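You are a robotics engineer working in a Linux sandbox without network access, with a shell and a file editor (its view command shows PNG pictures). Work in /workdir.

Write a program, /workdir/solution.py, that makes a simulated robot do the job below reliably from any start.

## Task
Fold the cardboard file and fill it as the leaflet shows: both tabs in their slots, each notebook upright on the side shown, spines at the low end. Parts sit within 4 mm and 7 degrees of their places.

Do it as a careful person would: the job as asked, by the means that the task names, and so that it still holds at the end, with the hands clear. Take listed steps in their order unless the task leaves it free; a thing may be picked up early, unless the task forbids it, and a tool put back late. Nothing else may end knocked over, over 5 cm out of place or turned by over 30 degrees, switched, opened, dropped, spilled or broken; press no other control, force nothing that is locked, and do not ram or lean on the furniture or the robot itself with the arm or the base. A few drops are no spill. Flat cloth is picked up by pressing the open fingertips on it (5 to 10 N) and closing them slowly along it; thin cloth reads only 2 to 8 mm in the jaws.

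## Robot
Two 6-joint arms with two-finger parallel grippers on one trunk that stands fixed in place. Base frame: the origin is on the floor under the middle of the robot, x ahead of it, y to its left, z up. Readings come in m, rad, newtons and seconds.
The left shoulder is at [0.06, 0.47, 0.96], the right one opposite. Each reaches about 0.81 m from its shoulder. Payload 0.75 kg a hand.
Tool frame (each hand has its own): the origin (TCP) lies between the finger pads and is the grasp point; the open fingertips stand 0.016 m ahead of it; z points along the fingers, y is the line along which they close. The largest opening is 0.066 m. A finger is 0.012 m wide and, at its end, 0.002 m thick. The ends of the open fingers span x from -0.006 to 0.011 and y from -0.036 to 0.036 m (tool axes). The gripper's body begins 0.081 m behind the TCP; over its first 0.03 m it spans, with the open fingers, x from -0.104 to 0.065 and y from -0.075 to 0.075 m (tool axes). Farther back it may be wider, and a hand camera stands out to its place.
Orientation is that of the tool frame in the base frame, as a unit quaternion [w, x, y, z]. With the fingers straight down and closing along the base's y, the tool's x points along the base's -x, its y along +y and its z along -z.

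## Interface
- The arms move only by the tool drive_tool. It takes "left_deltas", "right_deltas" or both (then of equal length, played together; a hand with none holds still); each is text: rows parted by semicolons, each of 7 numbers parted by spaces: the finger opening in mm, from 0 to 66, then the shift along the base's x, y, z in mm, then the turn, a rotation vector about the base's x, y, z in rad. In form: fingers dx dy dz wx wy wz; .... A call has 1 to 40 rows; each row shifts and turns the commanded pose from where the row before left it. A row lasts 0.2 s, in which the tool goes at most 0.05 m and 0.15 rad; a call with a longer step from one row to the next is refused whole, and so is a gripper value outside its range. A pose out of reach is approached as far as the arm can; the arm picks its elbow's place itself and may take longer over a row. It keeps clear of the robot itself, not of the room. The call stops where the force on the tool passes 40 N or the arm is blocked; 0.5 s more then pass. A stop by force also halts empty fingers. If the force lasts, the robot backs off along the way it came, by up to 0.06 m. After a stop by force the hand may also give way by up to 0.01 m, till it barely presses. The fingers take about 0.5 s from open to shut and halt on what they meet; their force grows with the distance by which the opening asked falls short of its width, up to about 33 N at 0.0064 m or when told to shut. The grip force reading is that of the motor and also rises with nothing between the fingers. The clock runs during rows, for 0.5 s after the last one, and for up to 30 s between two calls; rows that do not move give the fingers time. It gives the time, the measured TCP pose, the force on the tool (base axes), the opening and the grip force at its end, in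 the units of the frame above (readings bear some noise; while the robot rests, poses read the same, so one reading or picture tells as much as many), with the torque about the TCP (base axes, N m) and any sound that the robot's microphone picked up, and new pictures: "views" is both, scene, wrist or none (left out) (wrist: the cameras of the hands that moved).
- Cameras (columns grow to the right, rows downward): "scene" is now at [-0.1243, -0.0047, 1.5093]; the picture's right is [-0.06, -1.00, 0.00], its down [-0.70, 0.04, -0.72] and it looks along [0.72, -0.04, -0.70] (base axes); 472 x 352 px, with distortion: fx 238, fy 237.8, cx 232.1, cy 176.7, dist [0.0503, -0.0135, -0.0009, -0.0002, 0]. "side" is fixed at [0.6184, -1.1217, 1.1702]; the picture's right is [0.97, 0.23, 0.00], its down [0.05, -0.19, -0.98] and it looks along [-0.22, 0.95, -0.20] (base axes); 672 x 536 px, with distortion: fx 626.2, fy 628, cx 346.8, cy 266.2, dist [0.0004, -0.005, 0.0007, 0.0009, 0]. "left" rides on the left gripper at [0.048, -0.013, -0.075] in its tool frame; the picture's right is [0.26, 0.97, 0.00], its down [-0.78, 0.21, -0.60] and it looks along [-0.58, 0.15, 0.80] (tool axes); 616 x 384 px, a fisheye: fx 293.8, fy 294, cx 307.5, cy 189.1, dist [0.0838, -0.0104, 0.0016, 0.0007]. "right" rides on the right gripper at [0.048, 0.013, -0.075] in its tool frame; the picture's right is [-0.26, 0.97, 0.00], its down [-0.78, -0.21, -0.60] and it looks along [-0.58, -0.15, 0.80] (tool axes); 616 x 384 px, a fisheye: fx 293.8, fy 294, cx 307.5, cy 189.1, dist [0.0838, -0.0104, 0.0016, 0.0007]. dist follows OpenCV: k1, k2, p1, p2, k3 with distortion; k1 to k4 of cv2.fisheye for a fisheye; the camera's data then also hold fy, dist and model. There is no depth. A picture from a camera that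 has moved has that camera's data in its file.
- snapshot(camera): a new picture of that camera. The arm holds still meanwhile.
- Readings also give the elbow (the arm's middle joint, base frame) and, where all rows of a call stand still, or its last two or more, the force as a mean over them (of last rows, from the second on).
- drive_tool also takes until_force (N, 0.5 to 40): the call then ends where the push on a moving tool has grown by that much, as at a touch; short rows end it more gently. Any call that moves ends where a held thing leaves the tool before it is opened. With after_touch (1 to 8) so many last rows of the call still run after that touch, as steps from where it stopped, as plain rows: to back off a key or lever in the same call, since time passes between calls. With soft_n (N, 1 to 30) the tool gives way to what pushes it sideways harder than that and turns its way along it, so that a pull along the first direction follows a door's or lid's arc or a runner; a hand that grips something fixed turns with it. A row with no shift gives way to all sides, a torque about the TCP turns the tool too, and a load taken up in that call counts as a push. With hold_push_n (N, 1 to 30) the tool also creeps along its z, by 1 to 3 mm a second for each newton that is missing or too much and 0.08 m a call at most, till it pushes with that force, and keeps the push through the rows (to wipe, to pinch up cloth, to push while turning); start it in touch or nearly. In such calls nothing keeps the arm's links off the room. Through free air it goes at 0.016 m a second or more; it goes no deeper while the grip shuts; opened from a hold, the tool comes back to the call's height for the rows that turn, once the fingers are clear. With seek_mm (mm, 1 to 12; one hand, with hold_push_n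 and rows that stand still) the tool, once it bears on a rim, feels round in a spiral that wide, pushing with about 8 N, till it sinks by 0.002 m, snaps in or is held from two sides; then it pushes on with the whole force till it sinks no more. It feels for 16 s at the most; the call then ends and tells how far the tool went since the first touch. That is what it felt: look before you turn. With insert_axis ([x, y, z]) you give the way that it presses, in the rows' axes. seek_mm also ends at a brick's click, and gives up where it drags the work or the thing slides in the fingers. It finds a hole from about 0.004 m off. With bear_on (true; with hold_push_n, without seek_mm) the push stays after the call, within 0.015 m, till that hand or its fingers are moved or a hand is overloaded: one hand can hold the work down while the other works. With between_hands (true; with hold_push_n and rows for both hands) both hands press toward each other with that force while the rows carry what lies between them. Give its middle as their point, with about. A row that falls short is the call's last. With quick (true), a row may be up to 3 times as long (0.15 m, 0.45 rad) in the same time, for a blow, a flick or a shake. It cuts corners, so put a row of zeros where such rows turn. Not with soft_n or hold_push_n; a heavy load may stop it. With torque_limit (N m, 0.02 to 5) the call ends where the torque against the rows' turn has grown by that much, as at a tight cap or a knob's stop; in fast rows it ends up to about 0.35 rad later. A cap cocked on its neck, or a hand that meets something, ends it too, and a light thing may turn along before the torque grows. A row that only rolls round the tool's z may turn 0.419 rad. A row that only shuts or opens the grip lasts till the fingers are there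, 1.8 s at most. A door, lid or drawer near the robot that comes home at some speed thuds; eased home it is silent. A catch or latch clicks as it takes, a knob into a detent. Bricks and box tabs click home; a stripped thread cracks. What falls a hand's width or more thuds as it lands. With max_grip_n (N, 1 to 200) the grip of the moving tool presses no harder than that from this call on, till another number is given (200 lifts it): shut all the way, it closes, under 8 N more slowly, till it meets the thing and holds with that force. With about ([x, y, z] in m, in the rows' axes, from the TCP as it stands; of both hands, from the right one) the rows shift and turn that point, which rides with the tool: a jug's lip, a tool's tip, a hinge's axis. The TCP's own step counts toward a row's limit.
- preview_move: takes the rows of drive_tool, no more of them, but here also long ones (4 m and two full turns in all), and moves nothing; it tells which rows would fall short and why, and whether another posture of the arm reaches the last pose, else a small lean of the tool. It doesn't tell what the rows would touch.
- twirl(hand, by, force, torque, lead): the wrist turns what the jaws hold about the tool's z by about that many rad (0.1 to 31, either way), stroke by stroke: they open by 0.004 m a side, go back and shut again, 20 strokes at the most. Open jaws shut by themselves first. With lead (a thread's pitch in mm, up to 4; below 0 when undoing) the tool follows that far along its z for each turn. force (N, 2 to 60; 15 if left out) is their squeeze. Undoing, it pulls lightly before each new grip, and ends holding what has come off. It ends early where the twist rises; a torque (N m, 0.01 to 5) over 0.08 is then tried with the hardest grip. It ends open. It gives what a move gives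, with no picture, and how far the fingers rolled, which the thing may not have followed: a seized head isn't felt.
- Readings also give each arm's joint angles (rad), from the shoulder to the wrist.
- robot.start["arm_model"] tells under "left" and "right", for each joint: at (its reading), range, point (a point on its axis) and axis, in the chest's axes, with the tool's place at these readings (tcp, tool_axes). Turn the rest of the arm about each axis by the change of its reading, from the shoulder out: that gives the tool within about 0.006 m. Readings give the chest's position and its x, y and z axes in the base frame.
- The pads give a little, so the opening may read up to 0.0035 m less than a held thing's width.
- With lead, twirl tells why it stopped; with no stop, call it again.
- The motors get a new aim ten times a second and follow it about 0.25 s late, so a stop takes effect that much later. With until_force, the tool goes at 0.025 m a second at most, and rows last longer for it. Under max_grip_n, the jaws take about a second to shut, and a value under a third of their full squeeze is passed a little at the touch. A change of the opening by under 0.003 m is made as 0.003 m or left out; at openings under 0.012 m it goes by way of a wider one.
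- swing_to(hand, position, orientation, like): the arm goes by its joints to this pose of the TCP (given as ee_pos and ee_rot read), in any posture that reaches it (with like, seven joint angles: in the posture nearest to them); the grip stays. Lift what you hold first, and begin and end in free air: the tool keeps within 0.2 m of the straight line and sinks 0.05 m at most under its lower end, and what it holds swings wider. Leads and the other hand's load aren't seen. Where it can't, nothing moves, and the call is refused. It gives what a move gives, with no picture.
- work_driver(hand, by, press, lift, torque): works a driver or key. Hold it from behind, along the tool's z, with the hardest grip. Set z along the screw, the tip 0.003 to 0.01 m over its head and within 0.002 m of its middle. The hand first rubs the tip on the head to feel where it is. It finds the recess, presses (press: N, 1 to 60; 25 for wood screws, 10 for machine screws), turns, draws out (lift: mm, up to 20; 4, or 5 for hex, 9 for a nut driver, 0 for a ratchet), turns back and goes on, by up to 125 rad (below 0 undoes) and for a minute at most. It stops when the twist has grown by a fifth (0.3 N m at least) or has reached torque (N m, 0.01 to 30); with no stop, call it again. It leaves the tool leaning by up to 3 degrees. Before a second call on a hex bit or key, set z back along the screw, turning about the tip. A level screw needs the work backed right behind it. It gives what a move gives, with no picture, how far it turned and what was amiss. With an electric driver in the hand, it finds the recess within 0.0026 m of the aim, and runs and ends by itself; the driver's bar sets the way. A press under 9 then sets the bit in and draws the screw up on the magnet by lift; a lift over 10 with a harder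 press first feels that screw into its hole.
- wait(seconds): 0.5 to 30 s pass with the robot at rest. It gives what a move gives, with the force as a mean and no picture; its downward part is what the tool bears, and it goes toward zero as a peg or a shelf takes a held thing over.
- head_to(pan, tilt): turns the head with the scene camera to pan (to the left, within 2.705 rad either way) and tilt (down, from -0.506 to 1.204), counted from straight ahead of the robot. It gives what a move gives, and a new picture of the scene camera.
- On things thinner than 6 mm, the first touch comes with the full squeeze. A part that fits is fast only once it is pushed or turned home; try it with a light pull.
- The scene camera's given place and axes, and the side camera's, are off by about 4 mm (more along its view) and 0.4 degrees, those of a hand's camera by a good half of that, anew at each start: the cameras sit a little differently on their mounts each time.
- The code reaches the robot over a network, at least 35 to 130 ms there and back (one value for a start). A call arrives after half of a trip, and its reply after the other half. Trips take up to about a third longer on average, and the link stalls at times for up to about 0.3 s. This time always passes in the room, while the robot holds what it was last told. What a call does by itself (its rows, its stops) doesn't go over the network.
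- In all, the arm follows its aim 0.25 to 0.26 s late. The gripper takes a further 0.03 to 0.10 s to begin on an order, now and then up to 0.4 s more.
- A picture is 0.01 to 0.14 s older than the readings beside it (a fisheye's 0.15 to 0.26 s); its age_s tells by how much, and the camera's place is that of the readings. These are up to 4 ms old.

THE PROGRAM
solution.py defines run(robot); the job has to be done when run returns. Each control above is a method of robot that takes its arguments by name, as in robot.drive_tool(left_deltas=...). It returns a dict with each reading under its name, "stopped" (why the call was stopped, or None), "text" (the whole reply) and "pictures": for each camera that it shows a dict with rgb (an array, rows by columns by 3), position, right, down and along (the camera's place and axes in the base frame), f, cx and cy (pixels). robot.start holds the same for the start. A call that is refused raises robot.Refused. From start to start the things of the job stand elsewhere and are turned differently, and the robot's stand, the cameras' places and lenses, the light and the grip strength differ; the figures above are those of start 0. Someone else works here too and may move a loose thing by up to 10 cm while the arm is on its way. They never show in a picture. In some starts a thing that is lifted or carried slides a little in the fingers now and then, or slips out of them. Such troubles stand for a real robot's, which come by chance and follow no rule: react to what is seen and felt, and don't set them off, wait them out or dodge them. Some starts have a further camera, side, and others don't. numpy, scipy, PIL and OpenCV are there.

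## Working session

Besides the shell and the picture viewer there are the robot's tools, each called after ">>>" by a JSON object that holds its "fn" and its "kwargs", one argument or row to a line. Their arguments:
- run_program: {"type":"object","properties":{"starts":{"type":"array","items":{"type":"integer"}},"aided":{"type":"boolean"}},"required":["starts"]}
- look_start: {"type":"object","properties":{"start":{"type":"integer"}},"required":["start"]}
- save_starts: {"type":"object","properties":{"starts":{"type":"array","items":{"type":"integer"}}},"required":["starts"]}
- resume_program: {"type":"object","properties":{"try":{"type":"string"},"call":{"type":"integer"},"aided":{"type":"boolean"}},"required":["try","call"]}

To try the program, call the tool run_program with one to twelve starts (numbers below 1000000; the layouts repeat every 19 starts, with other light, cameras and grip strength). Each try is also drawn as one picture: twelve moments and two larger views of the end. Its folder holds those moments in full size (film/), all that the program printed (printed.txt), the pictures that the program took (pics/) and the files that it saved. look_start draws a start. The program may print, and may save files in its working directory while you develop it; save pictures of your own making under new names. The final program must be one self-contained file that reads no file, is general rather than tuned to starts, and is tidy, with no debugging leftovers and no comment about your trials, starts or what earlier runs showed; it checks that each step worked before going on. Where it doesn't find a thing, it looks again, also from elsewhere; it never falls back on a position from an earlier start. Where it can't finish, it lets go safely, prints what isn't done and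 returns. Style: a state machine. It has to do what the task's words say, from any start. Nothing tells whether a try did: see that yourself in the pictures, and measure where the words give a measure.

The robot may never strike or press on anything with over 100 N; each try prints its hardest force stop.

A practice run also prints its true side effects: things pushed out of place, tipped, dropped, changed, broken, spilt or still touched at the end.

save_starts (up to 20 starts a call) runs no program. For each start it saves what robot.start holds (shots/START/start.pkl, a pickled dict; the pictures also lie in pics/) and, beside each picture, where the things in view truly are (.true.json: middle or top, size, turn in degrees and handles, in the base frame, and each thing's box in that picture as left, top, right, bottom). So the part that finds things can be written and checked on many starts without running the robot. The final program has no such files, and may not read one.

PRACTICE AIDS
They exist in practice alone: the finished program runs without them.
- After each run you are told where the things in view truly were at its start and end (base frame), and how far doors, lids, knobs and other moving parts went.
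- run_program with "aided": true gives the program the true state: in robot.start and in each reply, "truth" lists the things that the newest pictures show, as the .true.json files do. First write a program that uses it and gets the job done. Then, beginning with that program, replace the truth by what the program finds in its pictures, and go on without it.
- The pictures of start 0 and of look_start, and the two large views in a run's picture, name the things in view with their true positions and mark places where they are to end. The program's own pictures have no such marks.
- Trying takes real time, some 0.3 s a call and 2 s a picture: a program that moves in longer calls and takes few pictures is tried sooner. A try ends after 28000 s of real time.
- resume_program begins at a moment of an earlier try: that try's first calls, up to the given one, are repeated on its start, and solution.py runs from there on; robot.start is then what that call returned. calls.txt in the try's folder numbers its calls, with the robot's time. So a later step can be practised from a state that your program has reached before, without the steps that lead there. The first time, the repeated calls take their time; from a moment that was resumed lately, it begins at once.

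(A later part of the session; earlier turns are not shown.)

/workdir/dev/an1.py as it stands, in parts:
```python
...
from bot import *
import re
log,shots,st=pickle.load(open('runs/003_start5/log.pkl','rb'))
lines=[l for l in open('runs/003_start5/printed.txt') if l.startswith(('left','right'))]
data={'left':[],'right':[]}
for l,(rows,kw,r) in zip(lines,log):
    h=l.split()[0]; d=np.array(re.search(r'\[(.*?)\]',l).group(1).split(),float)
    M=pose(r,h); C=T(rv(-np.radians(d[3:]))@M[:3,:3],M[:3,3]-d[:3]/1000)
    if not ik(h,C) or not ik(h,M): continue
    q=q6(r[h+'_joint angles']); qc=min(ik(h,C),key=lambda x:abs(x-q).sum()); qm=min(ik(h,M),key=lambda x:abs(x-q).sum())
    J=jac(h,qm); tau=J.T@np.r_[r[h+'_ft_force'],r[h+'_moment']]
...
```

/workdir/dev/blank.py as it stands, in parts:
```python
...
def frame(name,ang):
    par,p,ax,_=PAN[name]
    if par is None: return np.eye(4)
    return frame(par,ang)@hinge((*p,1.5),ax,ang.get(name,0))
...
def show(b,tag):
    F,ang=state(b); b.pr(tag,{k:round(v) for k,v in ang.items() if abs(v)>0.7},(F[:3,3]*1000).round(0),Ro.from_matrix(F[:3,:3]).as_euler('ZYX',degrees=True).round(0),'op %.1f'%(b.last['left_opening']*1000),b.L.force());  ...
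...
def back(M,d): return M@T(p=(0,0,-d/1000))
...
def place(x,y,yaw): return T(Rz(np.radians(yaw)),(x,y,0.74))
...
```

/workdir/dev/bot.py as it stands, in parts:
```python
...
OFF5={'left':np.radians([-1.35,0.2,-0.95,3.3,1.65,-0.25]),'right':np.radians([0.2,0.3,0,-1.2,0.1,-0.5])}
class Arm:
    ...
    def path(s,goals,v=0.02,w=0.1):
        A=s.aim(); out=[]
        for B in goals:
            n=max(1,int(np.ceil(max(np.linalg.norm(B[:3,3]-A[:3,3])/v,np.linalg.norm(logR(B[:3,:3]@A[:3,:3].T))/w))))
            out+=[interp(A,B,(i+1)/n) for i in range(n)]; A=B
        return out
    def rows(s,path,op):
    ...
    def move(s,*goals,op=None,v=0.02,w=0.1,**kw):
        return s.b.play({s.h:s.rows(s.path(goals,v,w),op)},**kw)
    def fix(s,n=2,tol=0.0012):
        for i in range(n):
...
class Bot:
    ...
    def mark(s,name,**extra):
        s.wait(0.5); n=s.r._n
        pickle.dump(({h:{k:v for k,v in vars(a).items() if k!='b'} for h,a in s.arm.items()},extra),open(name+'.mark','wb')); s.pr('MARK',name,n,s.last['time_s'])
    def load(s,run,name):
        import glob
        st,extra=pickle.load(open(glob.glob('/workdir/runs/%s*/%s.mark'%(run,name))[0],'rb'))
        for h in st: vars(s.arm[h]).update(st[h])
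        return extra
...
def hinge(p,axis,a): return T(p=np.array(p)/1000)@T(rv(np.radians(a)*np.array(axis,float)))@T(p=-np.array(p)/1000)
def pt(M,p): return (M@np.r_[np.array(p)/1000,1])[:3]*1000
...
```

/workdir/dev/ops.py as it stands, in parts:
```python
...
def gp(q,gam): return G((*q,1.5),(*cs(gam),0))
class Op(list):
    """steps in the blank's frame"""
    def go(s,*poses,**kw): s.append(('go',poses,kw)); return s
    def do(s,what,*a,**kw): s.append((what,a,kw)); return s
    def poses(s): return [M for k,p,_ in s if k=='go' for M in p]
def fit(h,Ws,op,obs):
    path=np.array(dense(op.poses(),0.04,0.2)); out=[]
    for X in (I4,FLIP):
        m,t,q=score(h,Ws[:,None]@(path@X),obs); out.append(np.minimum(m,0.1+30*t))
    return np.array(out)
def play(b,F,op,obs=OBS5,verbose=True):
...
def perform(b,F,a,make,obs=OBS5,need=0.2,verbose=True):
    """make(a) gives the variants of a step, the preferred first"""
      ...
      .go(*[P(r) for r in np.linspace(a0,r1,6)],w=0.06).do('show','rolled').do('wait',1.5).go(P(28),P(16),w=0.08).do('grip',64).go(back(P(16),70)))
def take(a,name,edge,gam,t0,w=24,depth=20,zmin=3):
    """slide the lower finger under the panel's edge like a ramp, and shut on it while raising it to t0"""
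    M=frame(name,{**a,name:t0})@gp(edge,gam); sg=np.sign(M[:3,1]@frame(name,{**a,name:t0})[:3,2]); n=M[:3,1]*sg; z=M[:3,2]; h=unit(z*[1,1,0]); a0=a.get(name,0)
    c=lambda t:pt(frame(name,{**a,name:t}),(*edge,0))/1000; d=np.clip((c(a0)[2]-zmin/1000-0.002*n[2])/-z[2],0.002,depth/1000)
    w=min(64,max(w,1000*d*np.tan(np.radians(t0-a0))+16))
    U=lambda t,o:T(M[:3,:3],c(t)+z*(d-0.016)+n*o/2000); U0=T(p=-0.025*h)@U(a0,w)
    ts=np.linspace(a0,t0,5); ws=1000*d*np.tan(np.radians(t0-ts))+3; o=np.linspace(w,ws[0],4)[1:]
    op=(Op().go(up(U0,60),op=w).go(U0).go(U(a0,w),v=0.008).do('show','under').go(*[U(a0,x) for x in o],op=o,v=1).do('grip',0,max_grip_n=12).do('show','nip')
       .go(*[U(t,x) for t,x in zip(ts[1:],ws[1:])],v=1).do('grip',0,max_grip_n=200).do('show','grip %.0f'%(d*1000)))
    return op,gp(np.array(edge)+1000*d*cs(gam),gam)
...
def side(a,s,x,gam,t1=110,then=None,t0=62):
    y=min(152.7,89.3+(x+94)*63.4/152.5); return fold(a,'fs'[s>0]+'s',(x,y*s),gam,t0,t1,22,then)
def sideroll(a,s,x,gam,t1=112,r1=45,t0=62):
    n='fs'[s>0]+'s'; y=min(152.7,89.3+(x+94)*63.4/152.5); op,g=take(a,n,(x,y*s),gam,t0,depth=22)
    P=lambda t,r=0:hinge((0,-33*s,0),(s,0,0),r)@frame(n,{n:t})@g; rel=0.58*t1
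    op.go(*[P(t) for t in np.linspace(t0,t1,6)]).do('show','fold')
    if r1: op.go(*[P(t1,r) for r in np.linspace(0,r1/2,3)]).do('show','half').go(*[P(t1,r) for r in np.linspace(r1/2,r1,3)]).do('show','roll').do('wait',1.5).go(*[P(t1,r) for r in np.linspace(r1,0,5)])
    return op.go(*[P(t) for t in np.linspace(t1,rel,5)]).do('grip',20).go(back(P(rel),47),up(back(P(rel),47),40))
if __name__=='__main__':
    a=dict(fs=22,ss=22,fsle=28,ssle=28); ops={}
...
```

```bash
cd /workdir; python3 - <<'E'
s=open('/workdir/dev/ops.py').read()
s=s.replace("if __name__","""def top(x): return min(152.7,89.3+(x+94)*63.4/152.5)
def pitch(a,s,e,gam,p1=100,depth=30,t=None):
    n='fs'[s>0]+'s'; x=66 if e>0 else -55; t=a[n] if t is None else t; g=gp((x,(top(x)-depth)*s),-90*s+gam*s*-e)
    P=lambda p,t=t:hinge((97.3*e,0,0),(0,e,0),p)@frame(n,{n:t})@g; P0=P(0,a[n])
    return (Op().go(back(P0,depth+50),op=36).go(P0,v=0.012).do('grip',0,max_grip_n=200).do('show','grip').go(*[P(p) for p in np.linspace(0,p1/2,4)]).do('show','half').go(*[P(p) for p in np.linspace(p1/2,p1,4)])
       .do('show','pitched').do('wait',1.5).go(*[P(p) for p in np.linspace(p1,0,7)],P0).do('grip',36).go(back(P0,depth+50)))
if __name__""",1)
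open('/workdir/dev/ops.py','w').write(s)
E
cat > solution.py <<'E'
import sys; sys.path.insert(0,'/workdir/dev')
from ops import *
def run(robot):
    b=Bot(robot,OFF5); L,R=b.L,b.R
    b.load('046','ears'); F,a=show(b,'begin')
    for s in (1,-1):
        F,a=perform(b,F,a,lambda a:[sideroll(a,s,x,-90*s+g*s,110,0,t0) for t0 in (55,65) for x,g in ((20,20),(70,0),(20,0),(20,40),(70,-20))])
        b.mark('side%d'%s)
        if a['fs'[s>0]+'s']<45: return
E
cd dev; cat > t1.py <<'E'
from ops import *
a=dict(fs=63,ss=63,fsle=72,ssle=72)
ops={}
for s in (-1,1):
  for e in (-1,1):
    for g in (45,30): ops['pitch s%d e%d %d'%(s,e,g)]=pitch(a,s,e,g,95,t=85)
xs=np.arange(.30,.53,.04); ys=np.arange(.12,.43,.075); ts=range(-130,-19,20)
for k,op in ops.items():
    Ws=np.array([place(x,y,t) for t in ts for y in ys for x in xs]); s=fit('left',Ws,op,[]).max((0,1)).reshape(len(ts),len(ys),len(xs))
    print('%-13s'%k,' | '.join(' '.join(''.join('#' if v>.22 else '+' if v>0.08 else '.' for v in row) for row in blk) for blk in s), op.poses()[0][:3,2],op.poses()[9][:3,2])
E
python3 t1.py
```

```text
pitch s-1 e-1 45 ...... ...... ...... ...... ...... | ...... ...... ...... ...... ...... | ...... ...... ...... ...... ...... | ...... ...... ...... ...... ...... | ...... ...... ...... ...... ...... | ...... ...... ...... ...... ...... [ 0.71  0.32 -0.63] [0.64 0.06 0.77]
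pitch s-1 e-1 30 ...... ...... ...... ...... ...... | ...... ...... ...... ...... ...... | ...... ...... ...... ...... ...... | ...... ...... ...... ...... ...... | ...... ...... ...... ...... ...... | ...... ...... ...... ...... ...... [ 0.5   0.39 -0.77] [0.82 0.08 0.57]
pitch s-1 e1 45 ...... ...... ...... ...... ...... | ...... ...... ...... ...... ...... | ...... ...... ...... ...... ...... | ...... ...... ...... ...... ...... | ...... ...... ...... ...... ...... | ...... ...... ...... ...... ...... [-0.71  0.32 -0.63] [-0.64  0.06  0.77]
pitch s-1 e1 30 ...... ...... ...... ...... ...... | ...... ...... ...... ...... ...... | ...... ...... ...... ...... ...... | ...... ...... ...... ...... ...... | ...... ...... ...... ...... ...... | ...... ...... ...... ...... ...... [-0.5   0.39 -0.77] [-0.82  0.08  0.57]
pitch s1 e-1 45 ...... ...... ...... ...... ...... | ...... ...... ...... ...... ...... | ...... ...... ...... ...... ...... | ...... ...... ...... ...... ...... | ...... ...... ...... ...... ...... | ...... ...... ...... ...... ...... [ 0.71 -0.32 -0.63] [ 0.64 -0.06  0.77]
pitch s1 e-1 30 ...... ...... ...... ...... ...... | ...... ...... ...... ...... ...... | ...... ...... ...... ...... ...... | ...... ...... ...... ...... ...... | ...... ...... ...... ...... ...... | ...... ...... ...... ...... ...... [ 0.5  -0.39 -0.77] [ 0.82 -0.08  0.57]
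pitch s1 e1 45 ...... ...... ...... ...... ...... | ...... ...... ...... ...... ...... | ...... ...... ...... ...... ...... | ...... ...... ...... ...... ...... | ...... ...... ...... ...... ...... | ...... ...... ...... ...... ...... [-0.71 -0.32 -0.63] [-0.64 -0.06  0.77]
pitch s1 e1 30 ...... ...... ...... ...... ...... | ...... ...... ...... ...... ...... | ...... ...... ...... ...... ...... | ...... ...... ...... ...... ...... | ...... ...... ...... ...... ...... | ...... ...... ...... ...... ...... [-0.5  -0.39 -0.77] [-0.82 -0.08  0.57]
```

>>> {"fn": "resume_program", "kwargs": {
  "try": "046_start5",
  "call": 143,
  "aided": true
}}

```text
start 5: the program ran to its end; ended at 268 s after 46 calls; force stops 0; side effects: none; picture: runs/047_start5/film.png
truly, at the start (base frame, m): cardboard file middle [0.419, 0.108, 0.741], turned -96.0 degrees; orange notebook middle [0.377, -0.295, 0.842], turned -5.0 degrees; green notebook middle [0.371, -0.367, 0.855], turned -5.0 degrees; cardboard file first side middle [0.337, 0.104, 0.741], turned to -0.0 degrees (shut 90.0, open 0.0); cardboard file first side tall ear middle [0.319, 0.01, 0.741], turned to 0.0 degrees (shut 90.0, open 0.0); cardboard file tall outer wall middle [0.403, -0.049, 0.741], turned to 0.0 degrees (shut 90.0, open 0.0); notebook rack middle [0.374, -0.331, 0.775], turned -95.0 degrees; cardboard file second side middle [0.499, 0.088, 0.741], turned to -0.0 degrees (shut 90.0, open 0.0); cardboard file first side low ear middle [0.372, 0.22, 0.741], turned to 0.0 degrees (shut 90.0, open 0.0); cardboard file second side tall ear middle [0.498, -0.008, 0.741], turned to 0.0 degrees (shut 90.0, open 0.0); cardboard file tall wall top middle [0.397, -0.113, 0.741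], turned to -0.0 degrees (shut 90.0, open 0.0); cardboard file low outer wall middle [0.432, 0.234, 0.741], turned to 0.0 degrees (shut 90.0, open 0.0); cardboard file tall inner wall middle [0.391, -0.175, 0.741], turned to -0.0 degrees (shut 90.0, open 0.0); cardboard file second side low ear middle [0.488, 0.209, 0.741], turned to 0.0 degrees (shut 90.0, open 0.0); cardboard file low wall top middle [0.435, 0.266, 0.741], turned to -0.0 degrees (shut 90.0, open 0.0); cardboard file low inner wall middle [0.438, 0.297, 0.741], turned to -0.0 degrees (shut 90.0, open 0.0)
truly, at the end (base frame, m): cardboard file middle [0.422, 0.324, 0.741], turned -106.0 degrees; orange notebook middle [0.377, -0.295, 0.842], turned -5.0 degrees; green notebook middle [0.371, -0.367, 0.855], turned -5.0 degrees; cardboard file first side middle [0.357, 0.33, 0.779], turned to 48.3 degrees (shut 90.0, open 0.0); cardboard file first side tall ear middle [0.334, 0.243, 0.792], turned to 53.1 degrees (shut 90.0, open 0.0); cardboard file first side low ear middle [0.41, 0.432, 0.769], turned to 58.9 degrees (shut 90.0, open 0.0); cardboard file second side middle [0.482, 0.295, 0.778], turned to 46.4 degrees (shut 90.0, open 0.0); cardboard file second side low ear middle [0.488, 0.407, 0.77], turned to 72.8 degrees (shut 90.0, open 0.0); cardboard file low outer wall middle [0.457, 0.446, 0.741], turned to -0.0 degrees (shut 90.0, open 0.0); cardboard file second side tall ear middle [0.455, 0.209, 0.792], turned to 57.3 degrees (shut 90.0, open 0.0); cardboard file low wall top middle [0.465, 0.477, 0.742], turned to 0.4 degrees (shut 90.0, open 0.0); cardboard file tall outer wall middle [0.379, 0.172, 0.742], turned to 0.0 degrees (shut 90.0, open 0.0); cardboard file low inner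 wall middle [0.474, 0.507, 0.742], turned to 1.0 degrees (shut 90.0, open 0.0); notebook rack middle [0.374, -0.331, 0.775], turned -95.0 degrees; cardboard file tall wall top middle [0.361, 0.11, 0.742], turned to -0.0 degrees (shut 90.0, open 0.0); cardboard file tall inner wall middle [0.344, 0.05, 0.742], turned to -0.0 degrees (shut 90.0, open 0.0)
truly, parts that move: cardboard file first side turns from 90 (shut) to 0 (open) degrees: -0 at the start, -0 to 96.5 on the way, 48.3 at the end; cardboard file first side tall ear turns from 90 (shut) to 0 (open) degrees: 0 at the start, 0 to 53.6 on the way, 53.1 at the end; cardboard file tall outer wall turns from 90 (shut) to 0 (open) degrees: 0 at the start, -1.9 to 0.3 on the way, 0 at the end; cardboard file second side turns from 90 (shut) to 0 (open) degrees: -0 at the start, -0 to 94.7 on the way, 46.4 at the end; cardboard file first side low ear turns from 90 (shut) to 0 (open) degrees: 0 at the start, 0 to 70.2 on the way, 58.9 at the end; cardboard file second side tall ear turns from 90 (shut) to 0 (open) degrees: 0 at the start, 0 to 105.7 on the way, 57.3 at the end; cardboard file tall wall top turns from 90 (shut) to 0 (open) degrees: -0 at the start, -0.1 to -0 on the way, -0 at the end; cardboard file low outer wall turns from 90 (shut) to 0 (open) degrees: 0 at the start, -0.5 to 2.9 on the way, -0 at the end
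```

```bash
cd /workdir; dev/o; grep wait $(ls -d runs/* | tail -1)/calls.txt | tail -3
```

```text
/workdir/runs/047_start5
begin {'sste': 57, 'ss': 14, 'fste': 53, 'fs': 16, 'ssle': 73, 'fsle': 59} [378. 322. 740.] [-106.    0.   -0.] op 20.4 [ 0.1  0.4 -3.8]
variant 5
margin 0.21 0 0
  under {'sste': 57, 'ss': 14, 'fste': 53, 'fs': 16, 'ssle': 73, 'fsle': 59, 'liw': 1} [374. 322. 740.] [-108.   -0.    0.] op 43.2 [12.2 -2.4 -4. ]
      tip [ 24.1 109.8  13.8] err [-0.5 -0.7 -1.8 -0.3  0.1 -0.2]
  nip {'sste': 57, 'ss': 14, 'fste': 53, 'fs': 16, 'ssle': 73, 'fsle': 59, 'liw': 1} [376. 322. 741.] [-108.    0.   -1.] op 28.9 [-10.6   3.9   5.3]
      tip [ 24.5 113.5  16.6] err [-0.3 -1.6  2.   0.   0.3  0.4]
  TEXT ['stopped in row 4 (left hand): the held thing left the tool; the commanded pose is now the measured one']
  grip 22 {'sste': 57, 'ss': 37, 'fste': 53, 'fs': 17, 'ssle': 73, 'fsle': 59, 'low': 1, 'liw': 1} [364. 330. 743.] [-111.    0.    6.] op 8.2 [-0.9  0.4  2.8]
      tip [ 24.  104.5  54. ] err [ 0.  -0.   0.1  0.3  0.1  0.5]
  fold {'sste': 57, 'ss': 95, 'fste': 53, 'fs': 17, 'ssle': 73, 'fsle': 59, 'low': 1, 'liw': 1} [362. 328. 740.] [-113.    0.    0.] op 6.1 [ 4.7 -1.5  2.3]
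      tip [26.  28.9 92.2] err [ 5.2 -1.9 11.2 -0.5 -1.7 -0.6]
done {'sste': 57, 'ss': 47, 'fste': 53, 'fs': 17, 'ssle': 73, 'fsle': 59, 'liw': 1} [379. 318. 740.] [-106.   -0.    0.] op 19.7 [-2.2  0.2 -4.3]
MARK side1 20 228.1
move -0.05 -> [   0.41    0.32 -110.  ] 0.51 440
margin 0.63 0 0
done {'sste': 57, 'ss': 47, 'fste': 53, 'fs': 17, 'ssle': 73, 'fsle': 59, 'liw': 1} [415. 325. 740.] [-109.   -0.    0.] op 66.0 [-1.4 -0.4 -4.3]
variant 3
margin 0.41 0 1
  under {'sste': 57, 'ss': 47, 'fste': 53, 'fs': 17, 'ssle': 73, 'fsle': 59, 'liw': 1} [415. 323. 740.] [-109.    0.    0.] op 33.0 [-4.   0.4  3.6]
      tip [  31.9 -110.4   26.9] err [ 0.2  0.1 -0.  -0.1  0.2  0.1]
  nip {'sste': 57, 'ss': 47, 'fste': 53, 'fs': 17, 'ssle': 73, 'fsle': 59, 'liw': 1} [419. 322. 740.] [-108.   -0.    1.] op 15.6 [1.8 0.8 3.4]
      tip [  32.2 -121.1   24.3] err [-1.8 -0.3  0.2 -0.4 -0.  -0. ]
  grip 22 {'sste': 57, 'ss': 47, 'fste': 53, 'fs': 37, 'ssle': 73, 'fsle': 59, 'liw': 1} [430. 322. 744.] [-106.   -0.   -8.] op 4.1 [-1.6  0.3 -1.7]
      tip [  31.7 -105.7   58. ] err [ 1.6 -1.   1.9  0.3 -1.1 -0.8]
  fold {'sste': 57, 'ss': 46, 'fste': 53, 'fs': 96, 'ssle': 73, 'fsle': 59, 'liw': 1} [426. 322. 741.] [-105.    0.   -1.] op 4.4 [-9.4  5.5 18.8]
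      tip [ 33.8 -14.4  96.9] err [ 2.6 -0.6 13.3 -1.4 -1.6 -0.9]
done {'sste': 57, 'ss': 46, 'fste': 53, 'fs': 48, 'ssle': 73, 'fsle': 59, 'liw': 1} [422. 324. 740.] [-106.   -0.   -0.] op 19.7 [-0.7 -1.8 -5.5]
MARK side-1 47 267.8
143 207.6 s wait
162 228.1 s wait
189 267.8 s wait
```

```bash
cd /workdir; sed -i 's/-90\*s+gam\*s\*-e)/-90*s+gam*s*e)/' dev/ops.py; cd dev; python3 t1.py; cd ..; python3 dev/show.py 047 side 3 1.6 150 200 500 420 3,4,8,9,10
```

```text
pitch s-1 e-1 45 ..##+. ..##+. ..##+. ..#+.. ...+.. | ..###+ ..#### ..#### ..#### ..###+ | ..##+. ..#### ..#### ..#### ..#### | ...... ....++ ...+## ..+### ..#### | ...... ...... ...... .....+ ....+# | ...... ...... ...... ...... ...... [-0.71  0.32 -0.63] [ 0.76  0.06 -0.64]
pitch s-1 e-1 30 .##+.. .##+.. .#++.. ..+... ...... | .+###+ .+###+ .+###+ .+##+. ..#++. | ...+## ..++## ..+### ..+### ..#### | .....+ .....+ .....+ ....+# ...+## | ...... ...... ...... ...... ...... | ...... ...... ...... ...... ...... [-0.5   0.39 -0.77] [ 0.9   0.08 -0.42]
pitch s-1 e1 45 ...... ....++ ....+# ....+# ....+# | ...... ...... ...++. ...### ...### | ...... ...... ...... ..+... ..##++ | ...... ...... ...... ...... ...... | ...... ...... ...... ...... ...... | ...... ...... ...... ...... ...... [ 0.71  0.32 -0.63] [-0.76  0.06 -0.64]
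pitch s-1 e1 30 ...... ...... ...... ...... ...... | ...... ...... ...... ...... ...... | ...... ...... ...... ...... ...... | ...... ...... ...... ...... ...... | ...... ...... ...... ...... ...... | ...... ...... ...... ...... ...... [ 0.5   0.39 -0.77] [-0.9   0.08 -0.42]
pitch s1 e-1 45 ...... #++... ##+... ##+... ##.... | ...... +..... ###... ####+. ###+.. | ...... ...... ##+... ###+.. ####+. | ...... +..... ++.... +#+... ###+.. | ...... ...... ...... ..+... ..#+.. | ...... ...... ...... ...... ...... [-0.71 -0.32 -0.63] [ 0.76 -0.06 -0.64]
pitch s1 e-1 30 ...... #+.... #+.... ++.... +..... | ...... #+.... ###+.. ##+... #++... | ...... ++.... +##... +###.. ####+. | ...... ...... ..+... .+++.. ++##+. | ...... ...... ...... ...... ...++. | ...... ...... ...... ...... ...... [-0.5  -0.39 -0.77] [ 0.9  -0.08 -0.42]
pitch s1 e1 45 ...... ...... ...... ...... ...... | ...... ...... ...... .#++.. .###.. | ...... ...... ...... +..... ##+... | ...... ...... ...... ...... +..... | ...... ...... ...... ...... ...... | ...... ...... ...... ...... ...... [ 0.71 -0.32 -0.63] [-0.76 -0.06 -0.64]
pitch s1 e1 30 ...... ...... ...... ...... ...... | ...... ...... ...... ...... ...... | ...... ...... ...... ...... ...... | ...... ...... ...... ...... ...... | ...... ...... ...... ...... ...... | ...... ...... ...... ...... ...... [ 0.5  -0.39 -0.77] [-0.9  -0.08 -0.42]
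```

View /workdir/dev/a.png

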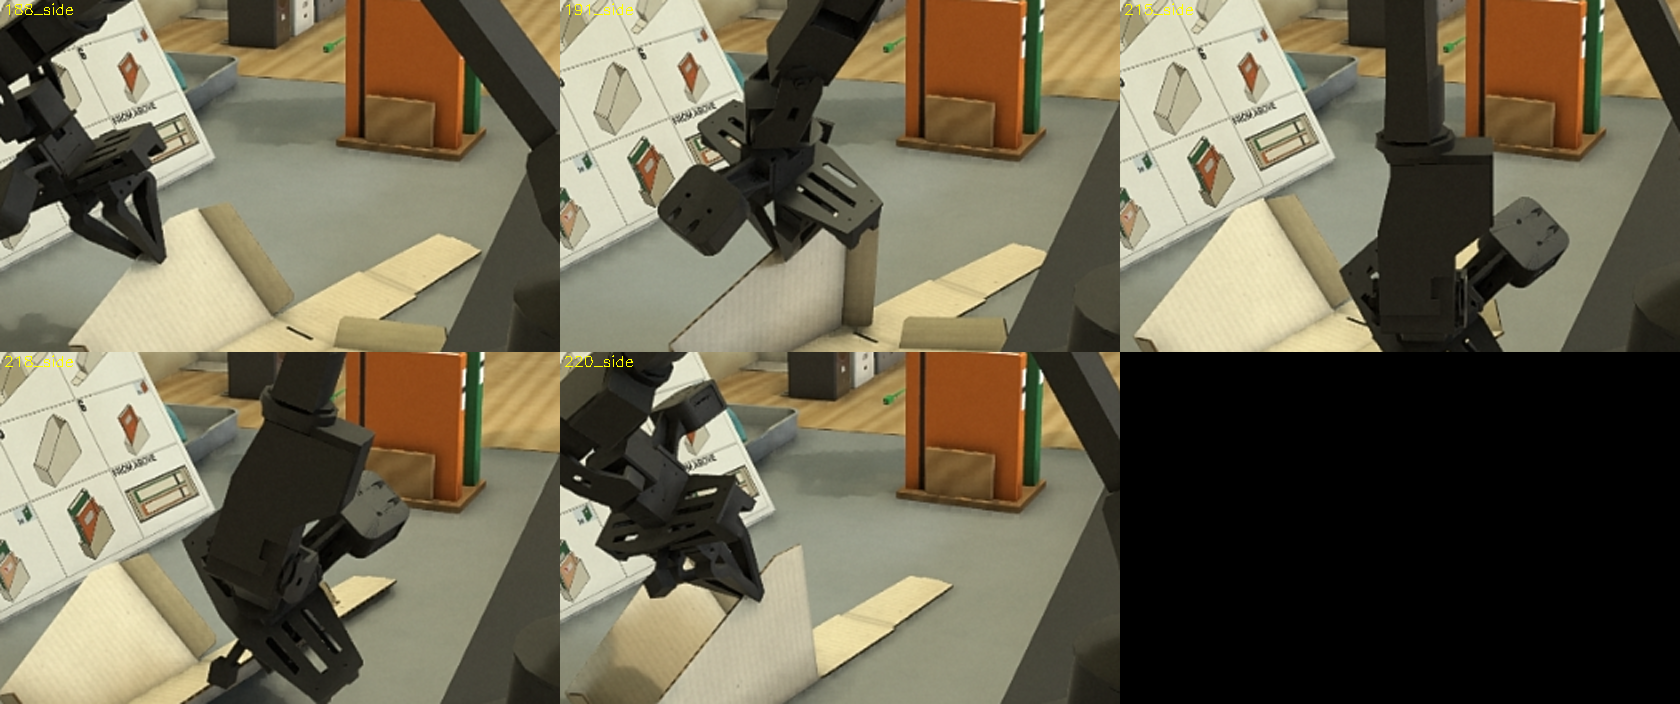

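```bash
cd /workdir; python3 - <<'E'
s=open('/workdir/dev/bot.py').read()
s=s.replace("""        return s.b.play({s.h:s.rows(s.path(goals,v,w),op)},**kw)
    def fix""","""        import re
        path=s.path(goals,v,w); op=np.broadcast_to(s.open if op is None else op,len(path)); i=0
        while i<len(path):
            r=s.b.play({s.h:s.rows(path[i:i+40],op[i:i+40])},**kw)
            if r['stopped'] and 'left the tool' in r['text']: i+=int(re.search(r'stopped in row (\\d+)',r['text'])[1]); i=min(i,len(path)-1) if s.b.n%50 else i
            elif r['stopped']: break
            else: i+=40
        return r
    def fix""")
open('/workdir/dev/bot.py','w').write(s)
s=open('/workdir/dev/ops.py').read()
s=s.replace("def take(a,name,edge,gam,t0,w=24,depth=20,zmin=3):","def take(a,name,edge,gam,t0,w=24,depth=20,zmin=3,nip=12):").replace("max_grip_n=12).do('show','nip')","max_grip_n=nip).do('show','nip')")
i=s.index('def sideroll'); j=s.index('def top')
s=s[:i]+'''def side(a,s,x,gam,t1=116,t0=58,lead=6):
    n='fs'[s>0]+'s'; op,g=take(a,n,(x,top(x)*s),gam,t0,depth=36,nip=22)
    P=lambda t,l=0:frame(n,{n:t})@hinge(pt(g,(0,0,16)),(s,0,0),l)@g; rel=0.56*t1
    op.go(*[P(t,lead*k) for t,k in zip(np.linspace(t0,t1,6),np.linspace(0,1,6))]).do('show','fold').do('wait',1.5)
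    return op.go(*[P(t) for t in np.linspace(t1,rel,5)]).do('grip',24).go(back(P(rel),60),up(back(P(rel),60),30))
'''+s[j:]
s=s.replace("def pitch(a,s,e,gam,p1=100,depth=30,t=None):","def pitch(a,s,e,x,gam,p1=100,depth=24,t=None):").replace("x=66 if e>0 else -55; ","")
open('/workdir/dev/ops.py','w').write(s)
E
cat > solution.py <<'E'
import sys; sys.path.insert(0,'/workdir/dev')
from ops import *
def run(robot):
    b=Bot(robot,OFF5); L,R=b.L,b.R
    b.load('046','ears'); F,a=show(b,'begin')
    for s in (1,-1):
        F,a=perform(b,F,a,lambda a:[side(a,s,x,-90*s+g*s,116,t0) for t0 in (55,65) for x,g in ((45,20),(70,0),(45,0),(45,40),(70,-20))])
        b.mark('side%d'%s)
        if a['fs'[s>0]+'s']<45: return
    F,a=perform(b,F,a,lambda a:[pitch(a,s,1,66,g,100,t=80) for s in (-1,1) for g in (55,65)])
    b.mark('tow')
    F,a=perform(b,F,a,lambda a:[pitch(a,s,-1,x,g,100,t=80) for x,g in ((0,20),(70,45)) for s in (-1,1)])
    b.mark('low')
E
```

```text
(no output)
```

>>> {"fn": "resume_program", "kwargs": {
  "try": "046_start5",
  "call": 143,
  "aided": true
}}

```text
start 5: the program ran to its end; ended at 324 s after 79 calls; force stops 0; side effects: none; picture: runs/048_start5/film.png
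truly, at the start (base frame, m): cardboard file middle [0.419, 0.108, 0.741], turned -96.0 degrees; orange notebook middle [0.377, -0.295, 0.842], turned -5.0 degrees; green notebook middle [0.371, -0.367, 0.855], turned -5.0 degrees; cardboard file first side middle [0.337, 0.104, 0.741], turned to -0.0 degrees (shut 90.0, open 0.0); cardboard file first side tall ear middle [0.319, 0.01, 0.741], turned to 0.0 degrees (shut 90.0, open 0.0); cardboard file tall outer wall middle [0.403, -0.049, 0.741], turned to 0.0 degrees (shut 90.0, open 0.0); notebook rack middle [0.374, -0.331, 0.775], turned -95.0 degrees; cardboard file second side middle [0.499, 0.088, 0.741], turned to -0.0 degrees (shut 90.0, open 0.0); cardboard file first side low ear middle [0.372, 0.22, 0.741], turned to 0.0 degrees (shut 90.0, open 0.0); cardboard file second side tall ear middle [0.498, -0.008, 0.741], turned to 0.0 degrees (shut 90.0, open 0.0); cardboard file tall wall top middle [0.397, -0.113, 0.741], turned to -0.0 degrees (shut 90.0, open 0.0); cardboard file low outer wall middle [0.432, 0.234, 0.741], turned to 0.0 degrees (shut 90.0, open 0.0); cardboard file tall inner wall middle [0.391, -0.175, 0.741], turned to -0.0 degrees (shut 90.0, open 0.0); cardboard file second side low ear middle [0.488, 0.209, 0.741], turned to 0.0 degrees (shut 90.0, open 0.0); cardboard file low wall top middle [0.435, 0.266, 0.741], turned to -0.0 degrees (shut 90.0, open 0.0); cardboard file low inner wall middle [0.438, 0.297, 0.741], turned to -0.0 degrees (shut 90.0, open 0.0)
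truly, at the end (base frame, m): cardboard file middle [0.399, 0.283, 0.742], turned -88.0 degrees; orange notebook middle [0.377, -0.295, 0.842], turned -5.0 degrees; green notebook middle [0.371, -0.367, 0.855], turned -5.0 degrees; cardboard file first side middle [0.333, 0.268, 0.778], turned to 46.5 degrees (shut 90.0, open 0.0); cardboard file first side tall ear middle [0.339, 0.178, 0.791], turned to 51.2 degrees (shut 90.0, open 0.0); cardboard file first side low ear middle [0.353, 0.382, 0.769], turned to 59.1 degrees (shut 90.0, open 0.0); cardboard file tall outer wall middle [0.404, 0.135, 0.775], turned to 33.5 degrees (shut 90.0, open 0.0); cardboard file second side middle [0.466, 0.274, 0.777], turned to 45.5 degrees (shut 90.0, open 0.0); cardboard file second side tall ear middle [0.467, 0.184, 0.791], turned to 57.3 degrees (shut 90.0, open 0.0); cardboard file tall wall top middle [0.407, 0.082, 0.81], turned to 0.5 degrees (shut 90.0, open 0.0); cardboard file second side low ear middle [0.436, 0.382, 0.77], turned to 72.3 degrees (shut 90.0, open 0.0); cardboard file low outer wall middle [0.394, 0.409, 0.742], turned to -0.0 degrees (shut 90.0, open 0.0); cardboard file tall inner wall middle [0.409, 0.03, 0.846], turned to 0.6 degrees (shut 90.0, open 0.0); cardboard file low wall top middle [0.392, 0.441, 0.742], turned to 0.6 degrees (shut 90.0, open 0.0); notebook rack middle [0.374, -0.331, 0.775], turned -95.0 degrees; cardboard file low inner wall middle [0.391, 0.473, 0.742], turned to 0.9 degrees (shut 90.0, open 0.0)
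truly, parts that move: cardboard file first side turns from 90 (shut) to 0 (open) degrees: -0 at the start, -0 to 96.6 on the way, 46.5 at the end; cardboard file first side tall ear turns from 90 (shut) to 0 (open) degrees: 0 at the start, 0 to 95.2 on the way, 51.2 at the end; cardboard file tall outer wall turns from 90 (shut) to 0 (open) degrees: 0 at the start, 0 to 91.9 on the way, 33.5 at the end; cardboard file second side turns from 90 (shut) to 0 (open) degrees: -0 at the start, -0 to 95.8 on the way, 45.5 at the end; cardboard file first side low ear turns from 90 (shut) to 0 (open) degrees: 0 at the start, 0 to 59.1 on the way, 59.1 at the end; cardboard file second side tall ear turns from 90 (shut) to 0 (open) degrees: 0 at the start, 0 to 91.9 on the way, 57.3 at the end; cardboard file tall wall top turns from 90 (shut) to 0 (open) degrees: -0 at the start, -0 to 0.8 on the way, 0.5 at the end; cardboard file low outer wall turns from 90 (shut) to 0 (open) degrees: 0 at the start, -1 to 1 on the way, -0 at the end
```

```bash
cd /workdir; dev/o | sed "s/'//g"; grep wait $(ls -d runs/* | tail -1)/calls.txt | tail -8
```

```text
/workdir/runs/048_start5
begin {sste: 57, ss: 14, fste: 53, fs: 16, ssle: 73, fsle: 59} [378. 322. 740.] [-106.    0.   -0.] op 20.4 [ 0.1  0.4 -3.8]
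variant 8
margin 0.22 0 0
  under {sste: 57, ss: 14, fste: 53, fs: 16, ssle: 73, fsle: 59, liw: 1} [378. 322. 740.] [-106.    0.   -0.] op 59.2 [11.2 -0.4 -1.5]
      tip [ 64.  108.7  17.6] err [ 3.4  2.5  1.3 -0.1 -0.3  0.5]
  nip {sste: 57, ss: 15, fste: 53, fs: 16, ssle: 73, fsle: 59, liw: 1} [375. 322. 740.] [-107.   -0.   -0.] op 35.7 [-4.1  2.5  8.8]
      tip [ 65.5 117.3  16.4] err [ 0.8 -1.4  3.2  0.3  1.   1. ]
  TEXT [stopped in row 4 (left hand): the held thing left the tool; the commanded pose is now the measured one]
  grip 35 {sste: 57, tow: 3, ss: 47, fste: 53, fs: 18, ssle: 73, fsle: 59, liw: 1} [374. 319. 747.] [-106.    0.   12.] op 3.1 [ 4.5 -1.   0.5]
      tip [64.5 92.5 67.7] err [ 3.2 -2.  10.8 -0.6 -0.9  0.6]
  fold {sste: 57, tow: 1, ss: 96, fste: 53, fs: 19, ssle: 73, fsle: 59, liw: 1} [385. 319. 751.] [-107.    0.   19.] op 3.7 [-1.2  2.8 22.3]
      tip [67.4 29.2 91. ] err [ 9.6 -4.3 24.5 -2.8 -1.8  1.1]
done {sste: 57, ss: 52, fste: 53, fs: 20, ssle: 72, fsle: 59, liw: 1} [384. 318. 740.] [-106.   -0.   -0.] op 23.8 [-1.7  0.6 -3.7]
MARK side1 22 232.3
move -0.09 -> [   0.44    0.32 -110.  ] 0.44 305
margin 0.59 0 0
done {sste: 57, ss: 52, fste: 53, fs: 20, ssle: 72, fsle: 59, liw: 1} [438. 323. 740.] [-109.    0.   -0.] op 66.0 [-1.7  0.4 -3.7]
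variant 3
margin 0.43 1 0
  under {sste: 57, ss: 52, fste: 53, fs: 20, ssle: 72, fsle: 59, liw: 1} [438. 323. 740.] [-109.    0.   -0.] op 41.8 [-2.6  1.   3.6]
      tip [  67.7 -107.9   27.3] err [ 0.2  0.3 -1.1  0.1  0.4  0.4]
  nip {sste: 57, ss: 52, fste: 53, fs: 19, ssle: 72, fsle: 59, liw: 1} [438. 322. 740.] [-109.    0.    1.] op 22.4 [ 2.6 -0.2  5.3]
      tip [  68.  -113.    26.3] err [ 0.1 -0.4  0.5 -0.4 -0.9 -0.2]
  grip 36 {sste: 57, ss: 51, fste: 53, fs: 44, ssle: 72, fsle: 59, liw: 1} [447. 319. 742.] [-110.   -0.   -4.] op 3.1 [-0.2  0.3 -1.4]
      tip [ 68.3 -92.5  67.4] err [ 3.6 -1.   2.6  0.2 -1.4 -0.7]
  fold {sste: 57, ss: 51, fste: 53, fs: 97, ssle: 72, fsle: 58, low: -1, liw: 1} [442. 320. 751.] [-109.    0.  -19.] op 2.0 [-6.5  6.8 25.1]
      tip [ 66.  -22.4  93.1] err [ 7.8 -1.2 25.9 -2.6 -2.6 -0. ]
done {sste: 57, ss: 51, fste: 52, fs: 54, ssle: 72, fsle: 59, liw: 1} [441. 323. 740.] [-109.    0.   -0.] op 24.1 [-0.5 -1.8 -5.5]
MARK side-1 50 275.3
variant 0
margin 0.33 1 0
  grip {sste: 57, ss: 51, fste: 52, fs: 52, ssle: 72, fsle: 59, liw: 1} [441. 323. 740.] [-109.    0.    0.] op 2.0 [-4.7 -0.4  5.2]
      tip [ 65.6 -87.4  79. ] err [ 2.  -0.1 -0.7  0.1 -0.6 -0.2]
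  half {sste: 57, tow: 49, ss: 51, fste: 71, fs: 76, ssle: 72, fsle: 59, liw: 1} [431. 292. 814.] [-105.   49.   -0.] op 2.0 [-5.5  5.9  4.1]
      tip [ 63.9 -54.2  97.2] err [ 2.3 -0.1  3.1 -0.4 -0.6  0.2]
  pitched {sste: 92, tow: 92, ss: 46, twt: 1, fste: 95, fs: 71, ssle: 72, fsle: 59, liw: 1} [415. 228. 839.] [ 79.  88. 180.] op 2.0 [-8.6 14.2 28.2]
      tip [ 61.  -61.7  95.3] err [ 5.2 -2.  20.9 -0.1 -1.5  0. ]
done {sste: 57, tow: 32, ss: 46, fste: 54, fs: 52, ssle: 72, fsle: 59, liw: 1} [440. 334. 740.] [-106.    0.   -0.] op 36.0 [-1.9 -1.7 -3.4]
MARK tow 65 298.0
variant 2
margin 0.29 0 0
  grip {sste: 57, tow: 33, ss: 46, fste: 51, fs: 47, ssle: 72, fsle: 59, liw: 1} [403. 285. 742.] [-92.  -0.   4.] op 0.0 [ 0.2 -2.7  0.9]
      tip [ -4.3 -65.7  79.2] err [-0.6  0.4 -0.7  0.1 -0.1 -0.2]
  half {sste: 57, tow: 33, ss: 46, fste: 51, fs: 47, ssle: 72, fsle: 59, liw: 1} [405. 283. 740.] [-91.   0.  -0.] op 0.0 [-6.   1.4 -2.3]
      tip [-125.9    3.5  190.6] err [ 0.6 -0.9  0.1  0.2 -0.  -0.1]
  pitched {sste: 57, tow: 33, ss: 46, fste: 51, fs: 47, ssle: 72, fsle: 59, liw: 1} [405. 283. 740.] [-91.   0.  -0.] op 0.0 [-7.2 -4.5  0.6]
      tip [-278.8   41.6  148.9] err [-0.6 -0.8  1.1 -0.  -0.2  0.1]
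done {sste: 57, tow: 34, ss: 46, fste: 51, fs: 46, ssle: 72, fsle: 59, liw: 1} [399. 283. 740.] [-88.   0.  -0.] op 36.0 [ 0.2  1.4 -4.5]
MARK low 80 324.4
159 225.1 s wait
164 232.3 s wait
187 268.0 s wait
192 275.3 s wait
202 289.1 s wait
207 298.0 s wait
217 314.4 s wait
222 324.4 s wait
```

```bash
cd /workdir; for r in 023 026 029 030 031; do echo == $r; sed "s/'//g" runs/${r}*/out.txt | cut -c1-190 | tail -14; done; cat runs/030*/solution.py
```

```text
== 023
begin {fs: 14, fsle: 76, ss: 50, ssle: 75, low: 13, lwt: 3, liw: 7} [453. 249. 740.] [-85.  -0.   0.] op 24.1 [ 0.5 -0.7 -4.3]
margin 0.39 table 23 0 1
grip {fs: 40, fsle: 76, ss: 49, ssle: 75, low: 13, lwt: 3, liw: 7} [458. 248. 745.] [-83.  -0. -10.] op 2.4 [-1.4  1.3 -0.3]
fold 105 {fs: 96, fsle: 75, ss: 49, ssle: 75, low: 1, lwt: 3, liw: 7, tow: 2} [451. 244. 744.] [-85.   0.  -8.] op 2.0 [-7.9  2.2 10.7]
free fs {fs: 52, fsle: 75, ss: 48, ssle: 75, low: 13, lwt: 3, liw: 7} [396. 245. 740.] [-91.  -0.   0.] op 23.8 [-0.4 -0.8 -3.6]
MARK sides 16 283.1
margin 0.35 table 40 1 0
grip {fs: 52, fsle: 75, ss: 48, ssle: 75, low: 25, lwt: 6, liw: 11} [397. 249. 741.] [-91.   0.  -0.] op 1.7 [ 5.4  1.  -4.7]
curl {fs: 52, fsle: 75, ss: 48, ssle: 75, low: 38, lwt: 8, liw: 13, tow: 1} [392. 264. 742.] [-89.   1.   0.] op 1.7 [ 5.5  1.5 -3.3]
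curl {fs: 51, fsle: 75, ss: 48, ssle: 75, low: 54, lwt: 11, liw: 18, tow: 2} [393. 258. 743.] [-90.   2.   0.] op 1.7 [-0.9  0.2 -5.7]
curl {fs: 51, fsle: 75, ss: 48, ssle: 75, low: 68, lwt: 14, liw: 21, tow: 2} [392. 253. 743.] [-90.   2.   0.] op 1.7 [-5.5  3.5  0.5]
curl {fs: 51, fsle: 78, ss: 48, ssle: 77, low: 75, lwt: 21, liw: 33, tow: 1} [391. 254. 742.] [-90.   1.   0.] op 1.7 [-5.   4.4  0.3]
curl {fs: 51, fsle: 80, ss: 48, ssle: 79, low: 77, lwt: 21, liw: 61} [392. 255. 740.] [-91.   0.   0.] op 1.7 [-5.   5.6  2.8]
MARK curled 32 300.4
== 026
free {fsle: 82, fs: 37, low: 74, ssle: 81, lwt: 9, liw: 73, ss: 38} [405. 271. 740.] [-90.  -0.   0.] op 29.9 [-0.7  0.  -3.7]
MARK free 38 329.0
margin 0.67 table 92 1 0
pinch -58 {fsle: 82, fs: 37, low: 74, ssle: 81, lwt: 9, liw: 73, ss: 38} [405. 271. 740.] [-90.  -0.   0.] op 63.9 [ 1.8 -1.2  3. ]
pinch -56 {fsle: 82, fs: 37, low: 74, ssle: 81, lwt: 9, liw: 73, ss: 38} [405. 271. 740.] [-90.  -0.   0.] op 59.8 [ 1.7 -0.9  3. ]
pinch -62 {fsle: 82, fs: 37, low: 74, ssle: 81, lwt: 6, liw: 68, ss: 38} [406. 268. 740.] [-90.  -0.   0.] op 45.9 [ 1.8 -0.4  2.4]
  TEXT [stopped in row 2 (left hand): the held thing left the tool; the commanded pose is now the measured one]
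pinch -75 {fsle: 82, fs: 37, low: 36, ssle: 81, lwt: 10, liw: 73, ss: 38} [406. 225. 740.] [-90.  -0.   0.] op 26.2 [ 0.  -0.8  0.3]
pinch -85 {fsle: 82, fs: 37, low: 33, ssle: 81, lwt: 47, liw: 36, ss: 38} [406. 224. 740.] [-91.  -0.   0.] op 19.0 [ 0.2 -1.4  8.6]
shut {fsle: 82, fs: 37, low: 33, ssle: 81, lwt: 47, liw: 36, ss: 38} [406. 225. 740.] [-91.  -0.   0.] op 19.0 [ 0.2 -1.2 11.6]
MARK shut 53 340.4
open {fsle: 82, fs: 37, low: 41, ssle: 81, lwt: 22, liw: 57, ss: 38} [406. 225. 740.] [-91.   0.   0.] op 39.8 [ 1.9 -2.1  3.2]
free {fsle: 82, fs: 37, low: 53, ssle: 81, lwt: 18, liw: 56, ss: 38} [406. 229. 740.] [-91.   0.   0.] op 39.8 [-1.4  0.9 -3.9]
MARK free2 60 344.3
== 029
pinch -62 {liw: 18, low: 88, lwt: 131, fsle: 88, ssle: 88, fs: 37, ss: 38} [408. 273. 740.] [-91.  -0.   0.] op 39.1 [-3.3  1.8  3.1]
[-79.6    2.35   6.71]
pinch -70 {liw: 67, low: 84, lwt: 99, fsle: 83, ssle: 83, fs: 37, ss: 38} [408. 269. 740.] [-90.  -0.   0.] op 25.2 [ 6.8 -1.5  1.7]
[-83.86   2.22   6.58]
pinch -78 {liw: 82, low: 83, lwt: 89, fsle: 83, ssle: 83, fs: 37, ss: 38} [407. 271. 740.] [-90.  -0.  -0.] op 19.4 [ 3.8 -2.8 -2.1]
[-87.89   1.18   6.02]
  TEXT [heard: click, stopped in row 1 (left hand): the held thing left the tool; the commanded pose is now the measured one]
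pinch -85 {liw: 95, low: 81, lwt: 84, fsle: 81, ssle: 81, fs: 37, ss: 38} [407. 269. 740.] [-90.  -0.   0.] op 13.6 [-0.7  0.4 -0.2]
[-90.94   0.74   5.94]
shut {liw: 97, low: 88, lwt: 84, fsle: 88, ssle: 88, fs: 37, ss: 38} [408. 269. 740.] [-90.   0.  -0.] op 8.2 [-0.5  0.  -0.1]
MARK shut 17 359.6
open {liw: 95, low: 80, lwt: 84, fsle: 80, ssle: 80, fs: 37, ss: 38} [408. 269. 740.] [-90.  -0.  -0.] op 20.4 [-1.4  0.4  0.6]
open {liw: 95, low: 80, lwt: 84, fsle: 80, ssle: 80, fs: 37, ss: 38} [408. 269. 740.] [-90.  -0.  -0.] op 50.3 [0.6 0.  0.5]
MARK open 23 362.8
== 030
begin {lwt: 84, liw: 95, low: 80, ssle: 80, fsle: 80, ss: 38, fs: 37} [408. 269. 740.] [-90.  -0.  -0.] op 50.3 [-0.3  0.5 -4.4]
margin -0.25 table 47 0 0
== 031
begin {lwt: 84, liw: 95, low: 80, ssle: 80, fsle: 80, ss: 38, fs: 37} [408. 269. 740.] [-90.  -0.  -0.] op 50.3 [-0.3  0.5 -4.4]
margin 0.20 table 36 0 0
grip {lwt: 84, liw: 95, low: 82, ssle: 82, fsle: 82, ss: 43, fs: 37} [410. 268. 743.] [-90.  -0.   6.] op 2.0 [ 8.1 -0.9 -1.1]
fold 100 {lwt: 84, liw: 95, low: 90, ssle: 89, fsle: 89, ss: 91, fs: 37} [407. 269. 744.] [-89.  -0.   7.] op 2.0 [ 7.2 -1.6  1.3]
free ss {lwt: 84, liw: 95, low: 89, ssle: 88, fsle: 88, ss: 66, fs: 37} [396. 271. 740.] [-86.   0.  -0.] op 23.8 [-0.5 -0.8 -4.8]
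MARK ss 17 382.9
margin 0.02 table 48 0 1
  TEXT ["left hand out of reach, approached as far as the arm can: row 3 (row 3: the arm would meet the robots body; short by 0.01 m and 0.0 rad)"]
grip {lwt: 84, liw: 95, low: 89, ssle: 88, fsle: 88, ss: 66, fs: 37} [396. 271. 740.] [-86.   0.  -0.] op 0.0 [-2.   0.5 -6. ]
fold 100 {lwt: 84, liw: 95, low: 89, ssle: 88, fsle: 88, ss: 66, fs: 37} [396. 271. 740.] [-86.   0.  -0.] op 0.0 [-6.1  0.5  1. ]
free fs {lwt: 84, liw: 95, low: 89, ssle: 88, fsle: 88, ss: 66, fs: 37} [396. 271. 740.] [-86.   0.  -0.] op 24.1 [-1.  -1.5 -5.6]
MARK fs 31 402.2
import sys; sys.path.insert(0,'/workdir/dev')
from plan import *
def run(robot):
    b=Bot(robot,OFF5); L,R=b.L,b.R
    b.load('029','open'); L.move(up(L.aim(),120)); F,a=show(b,'begin')
    F,a=foldop(b,'ss',F,a,(15,115),-70,a['ss'],100,lift=False,rel=90); b.mark('ss')
    F,a=foldop(b,'fs',F,a,(-30,-97),48,a['fs']+5,100,lift=False,rel=90); b.mark('fs')
```

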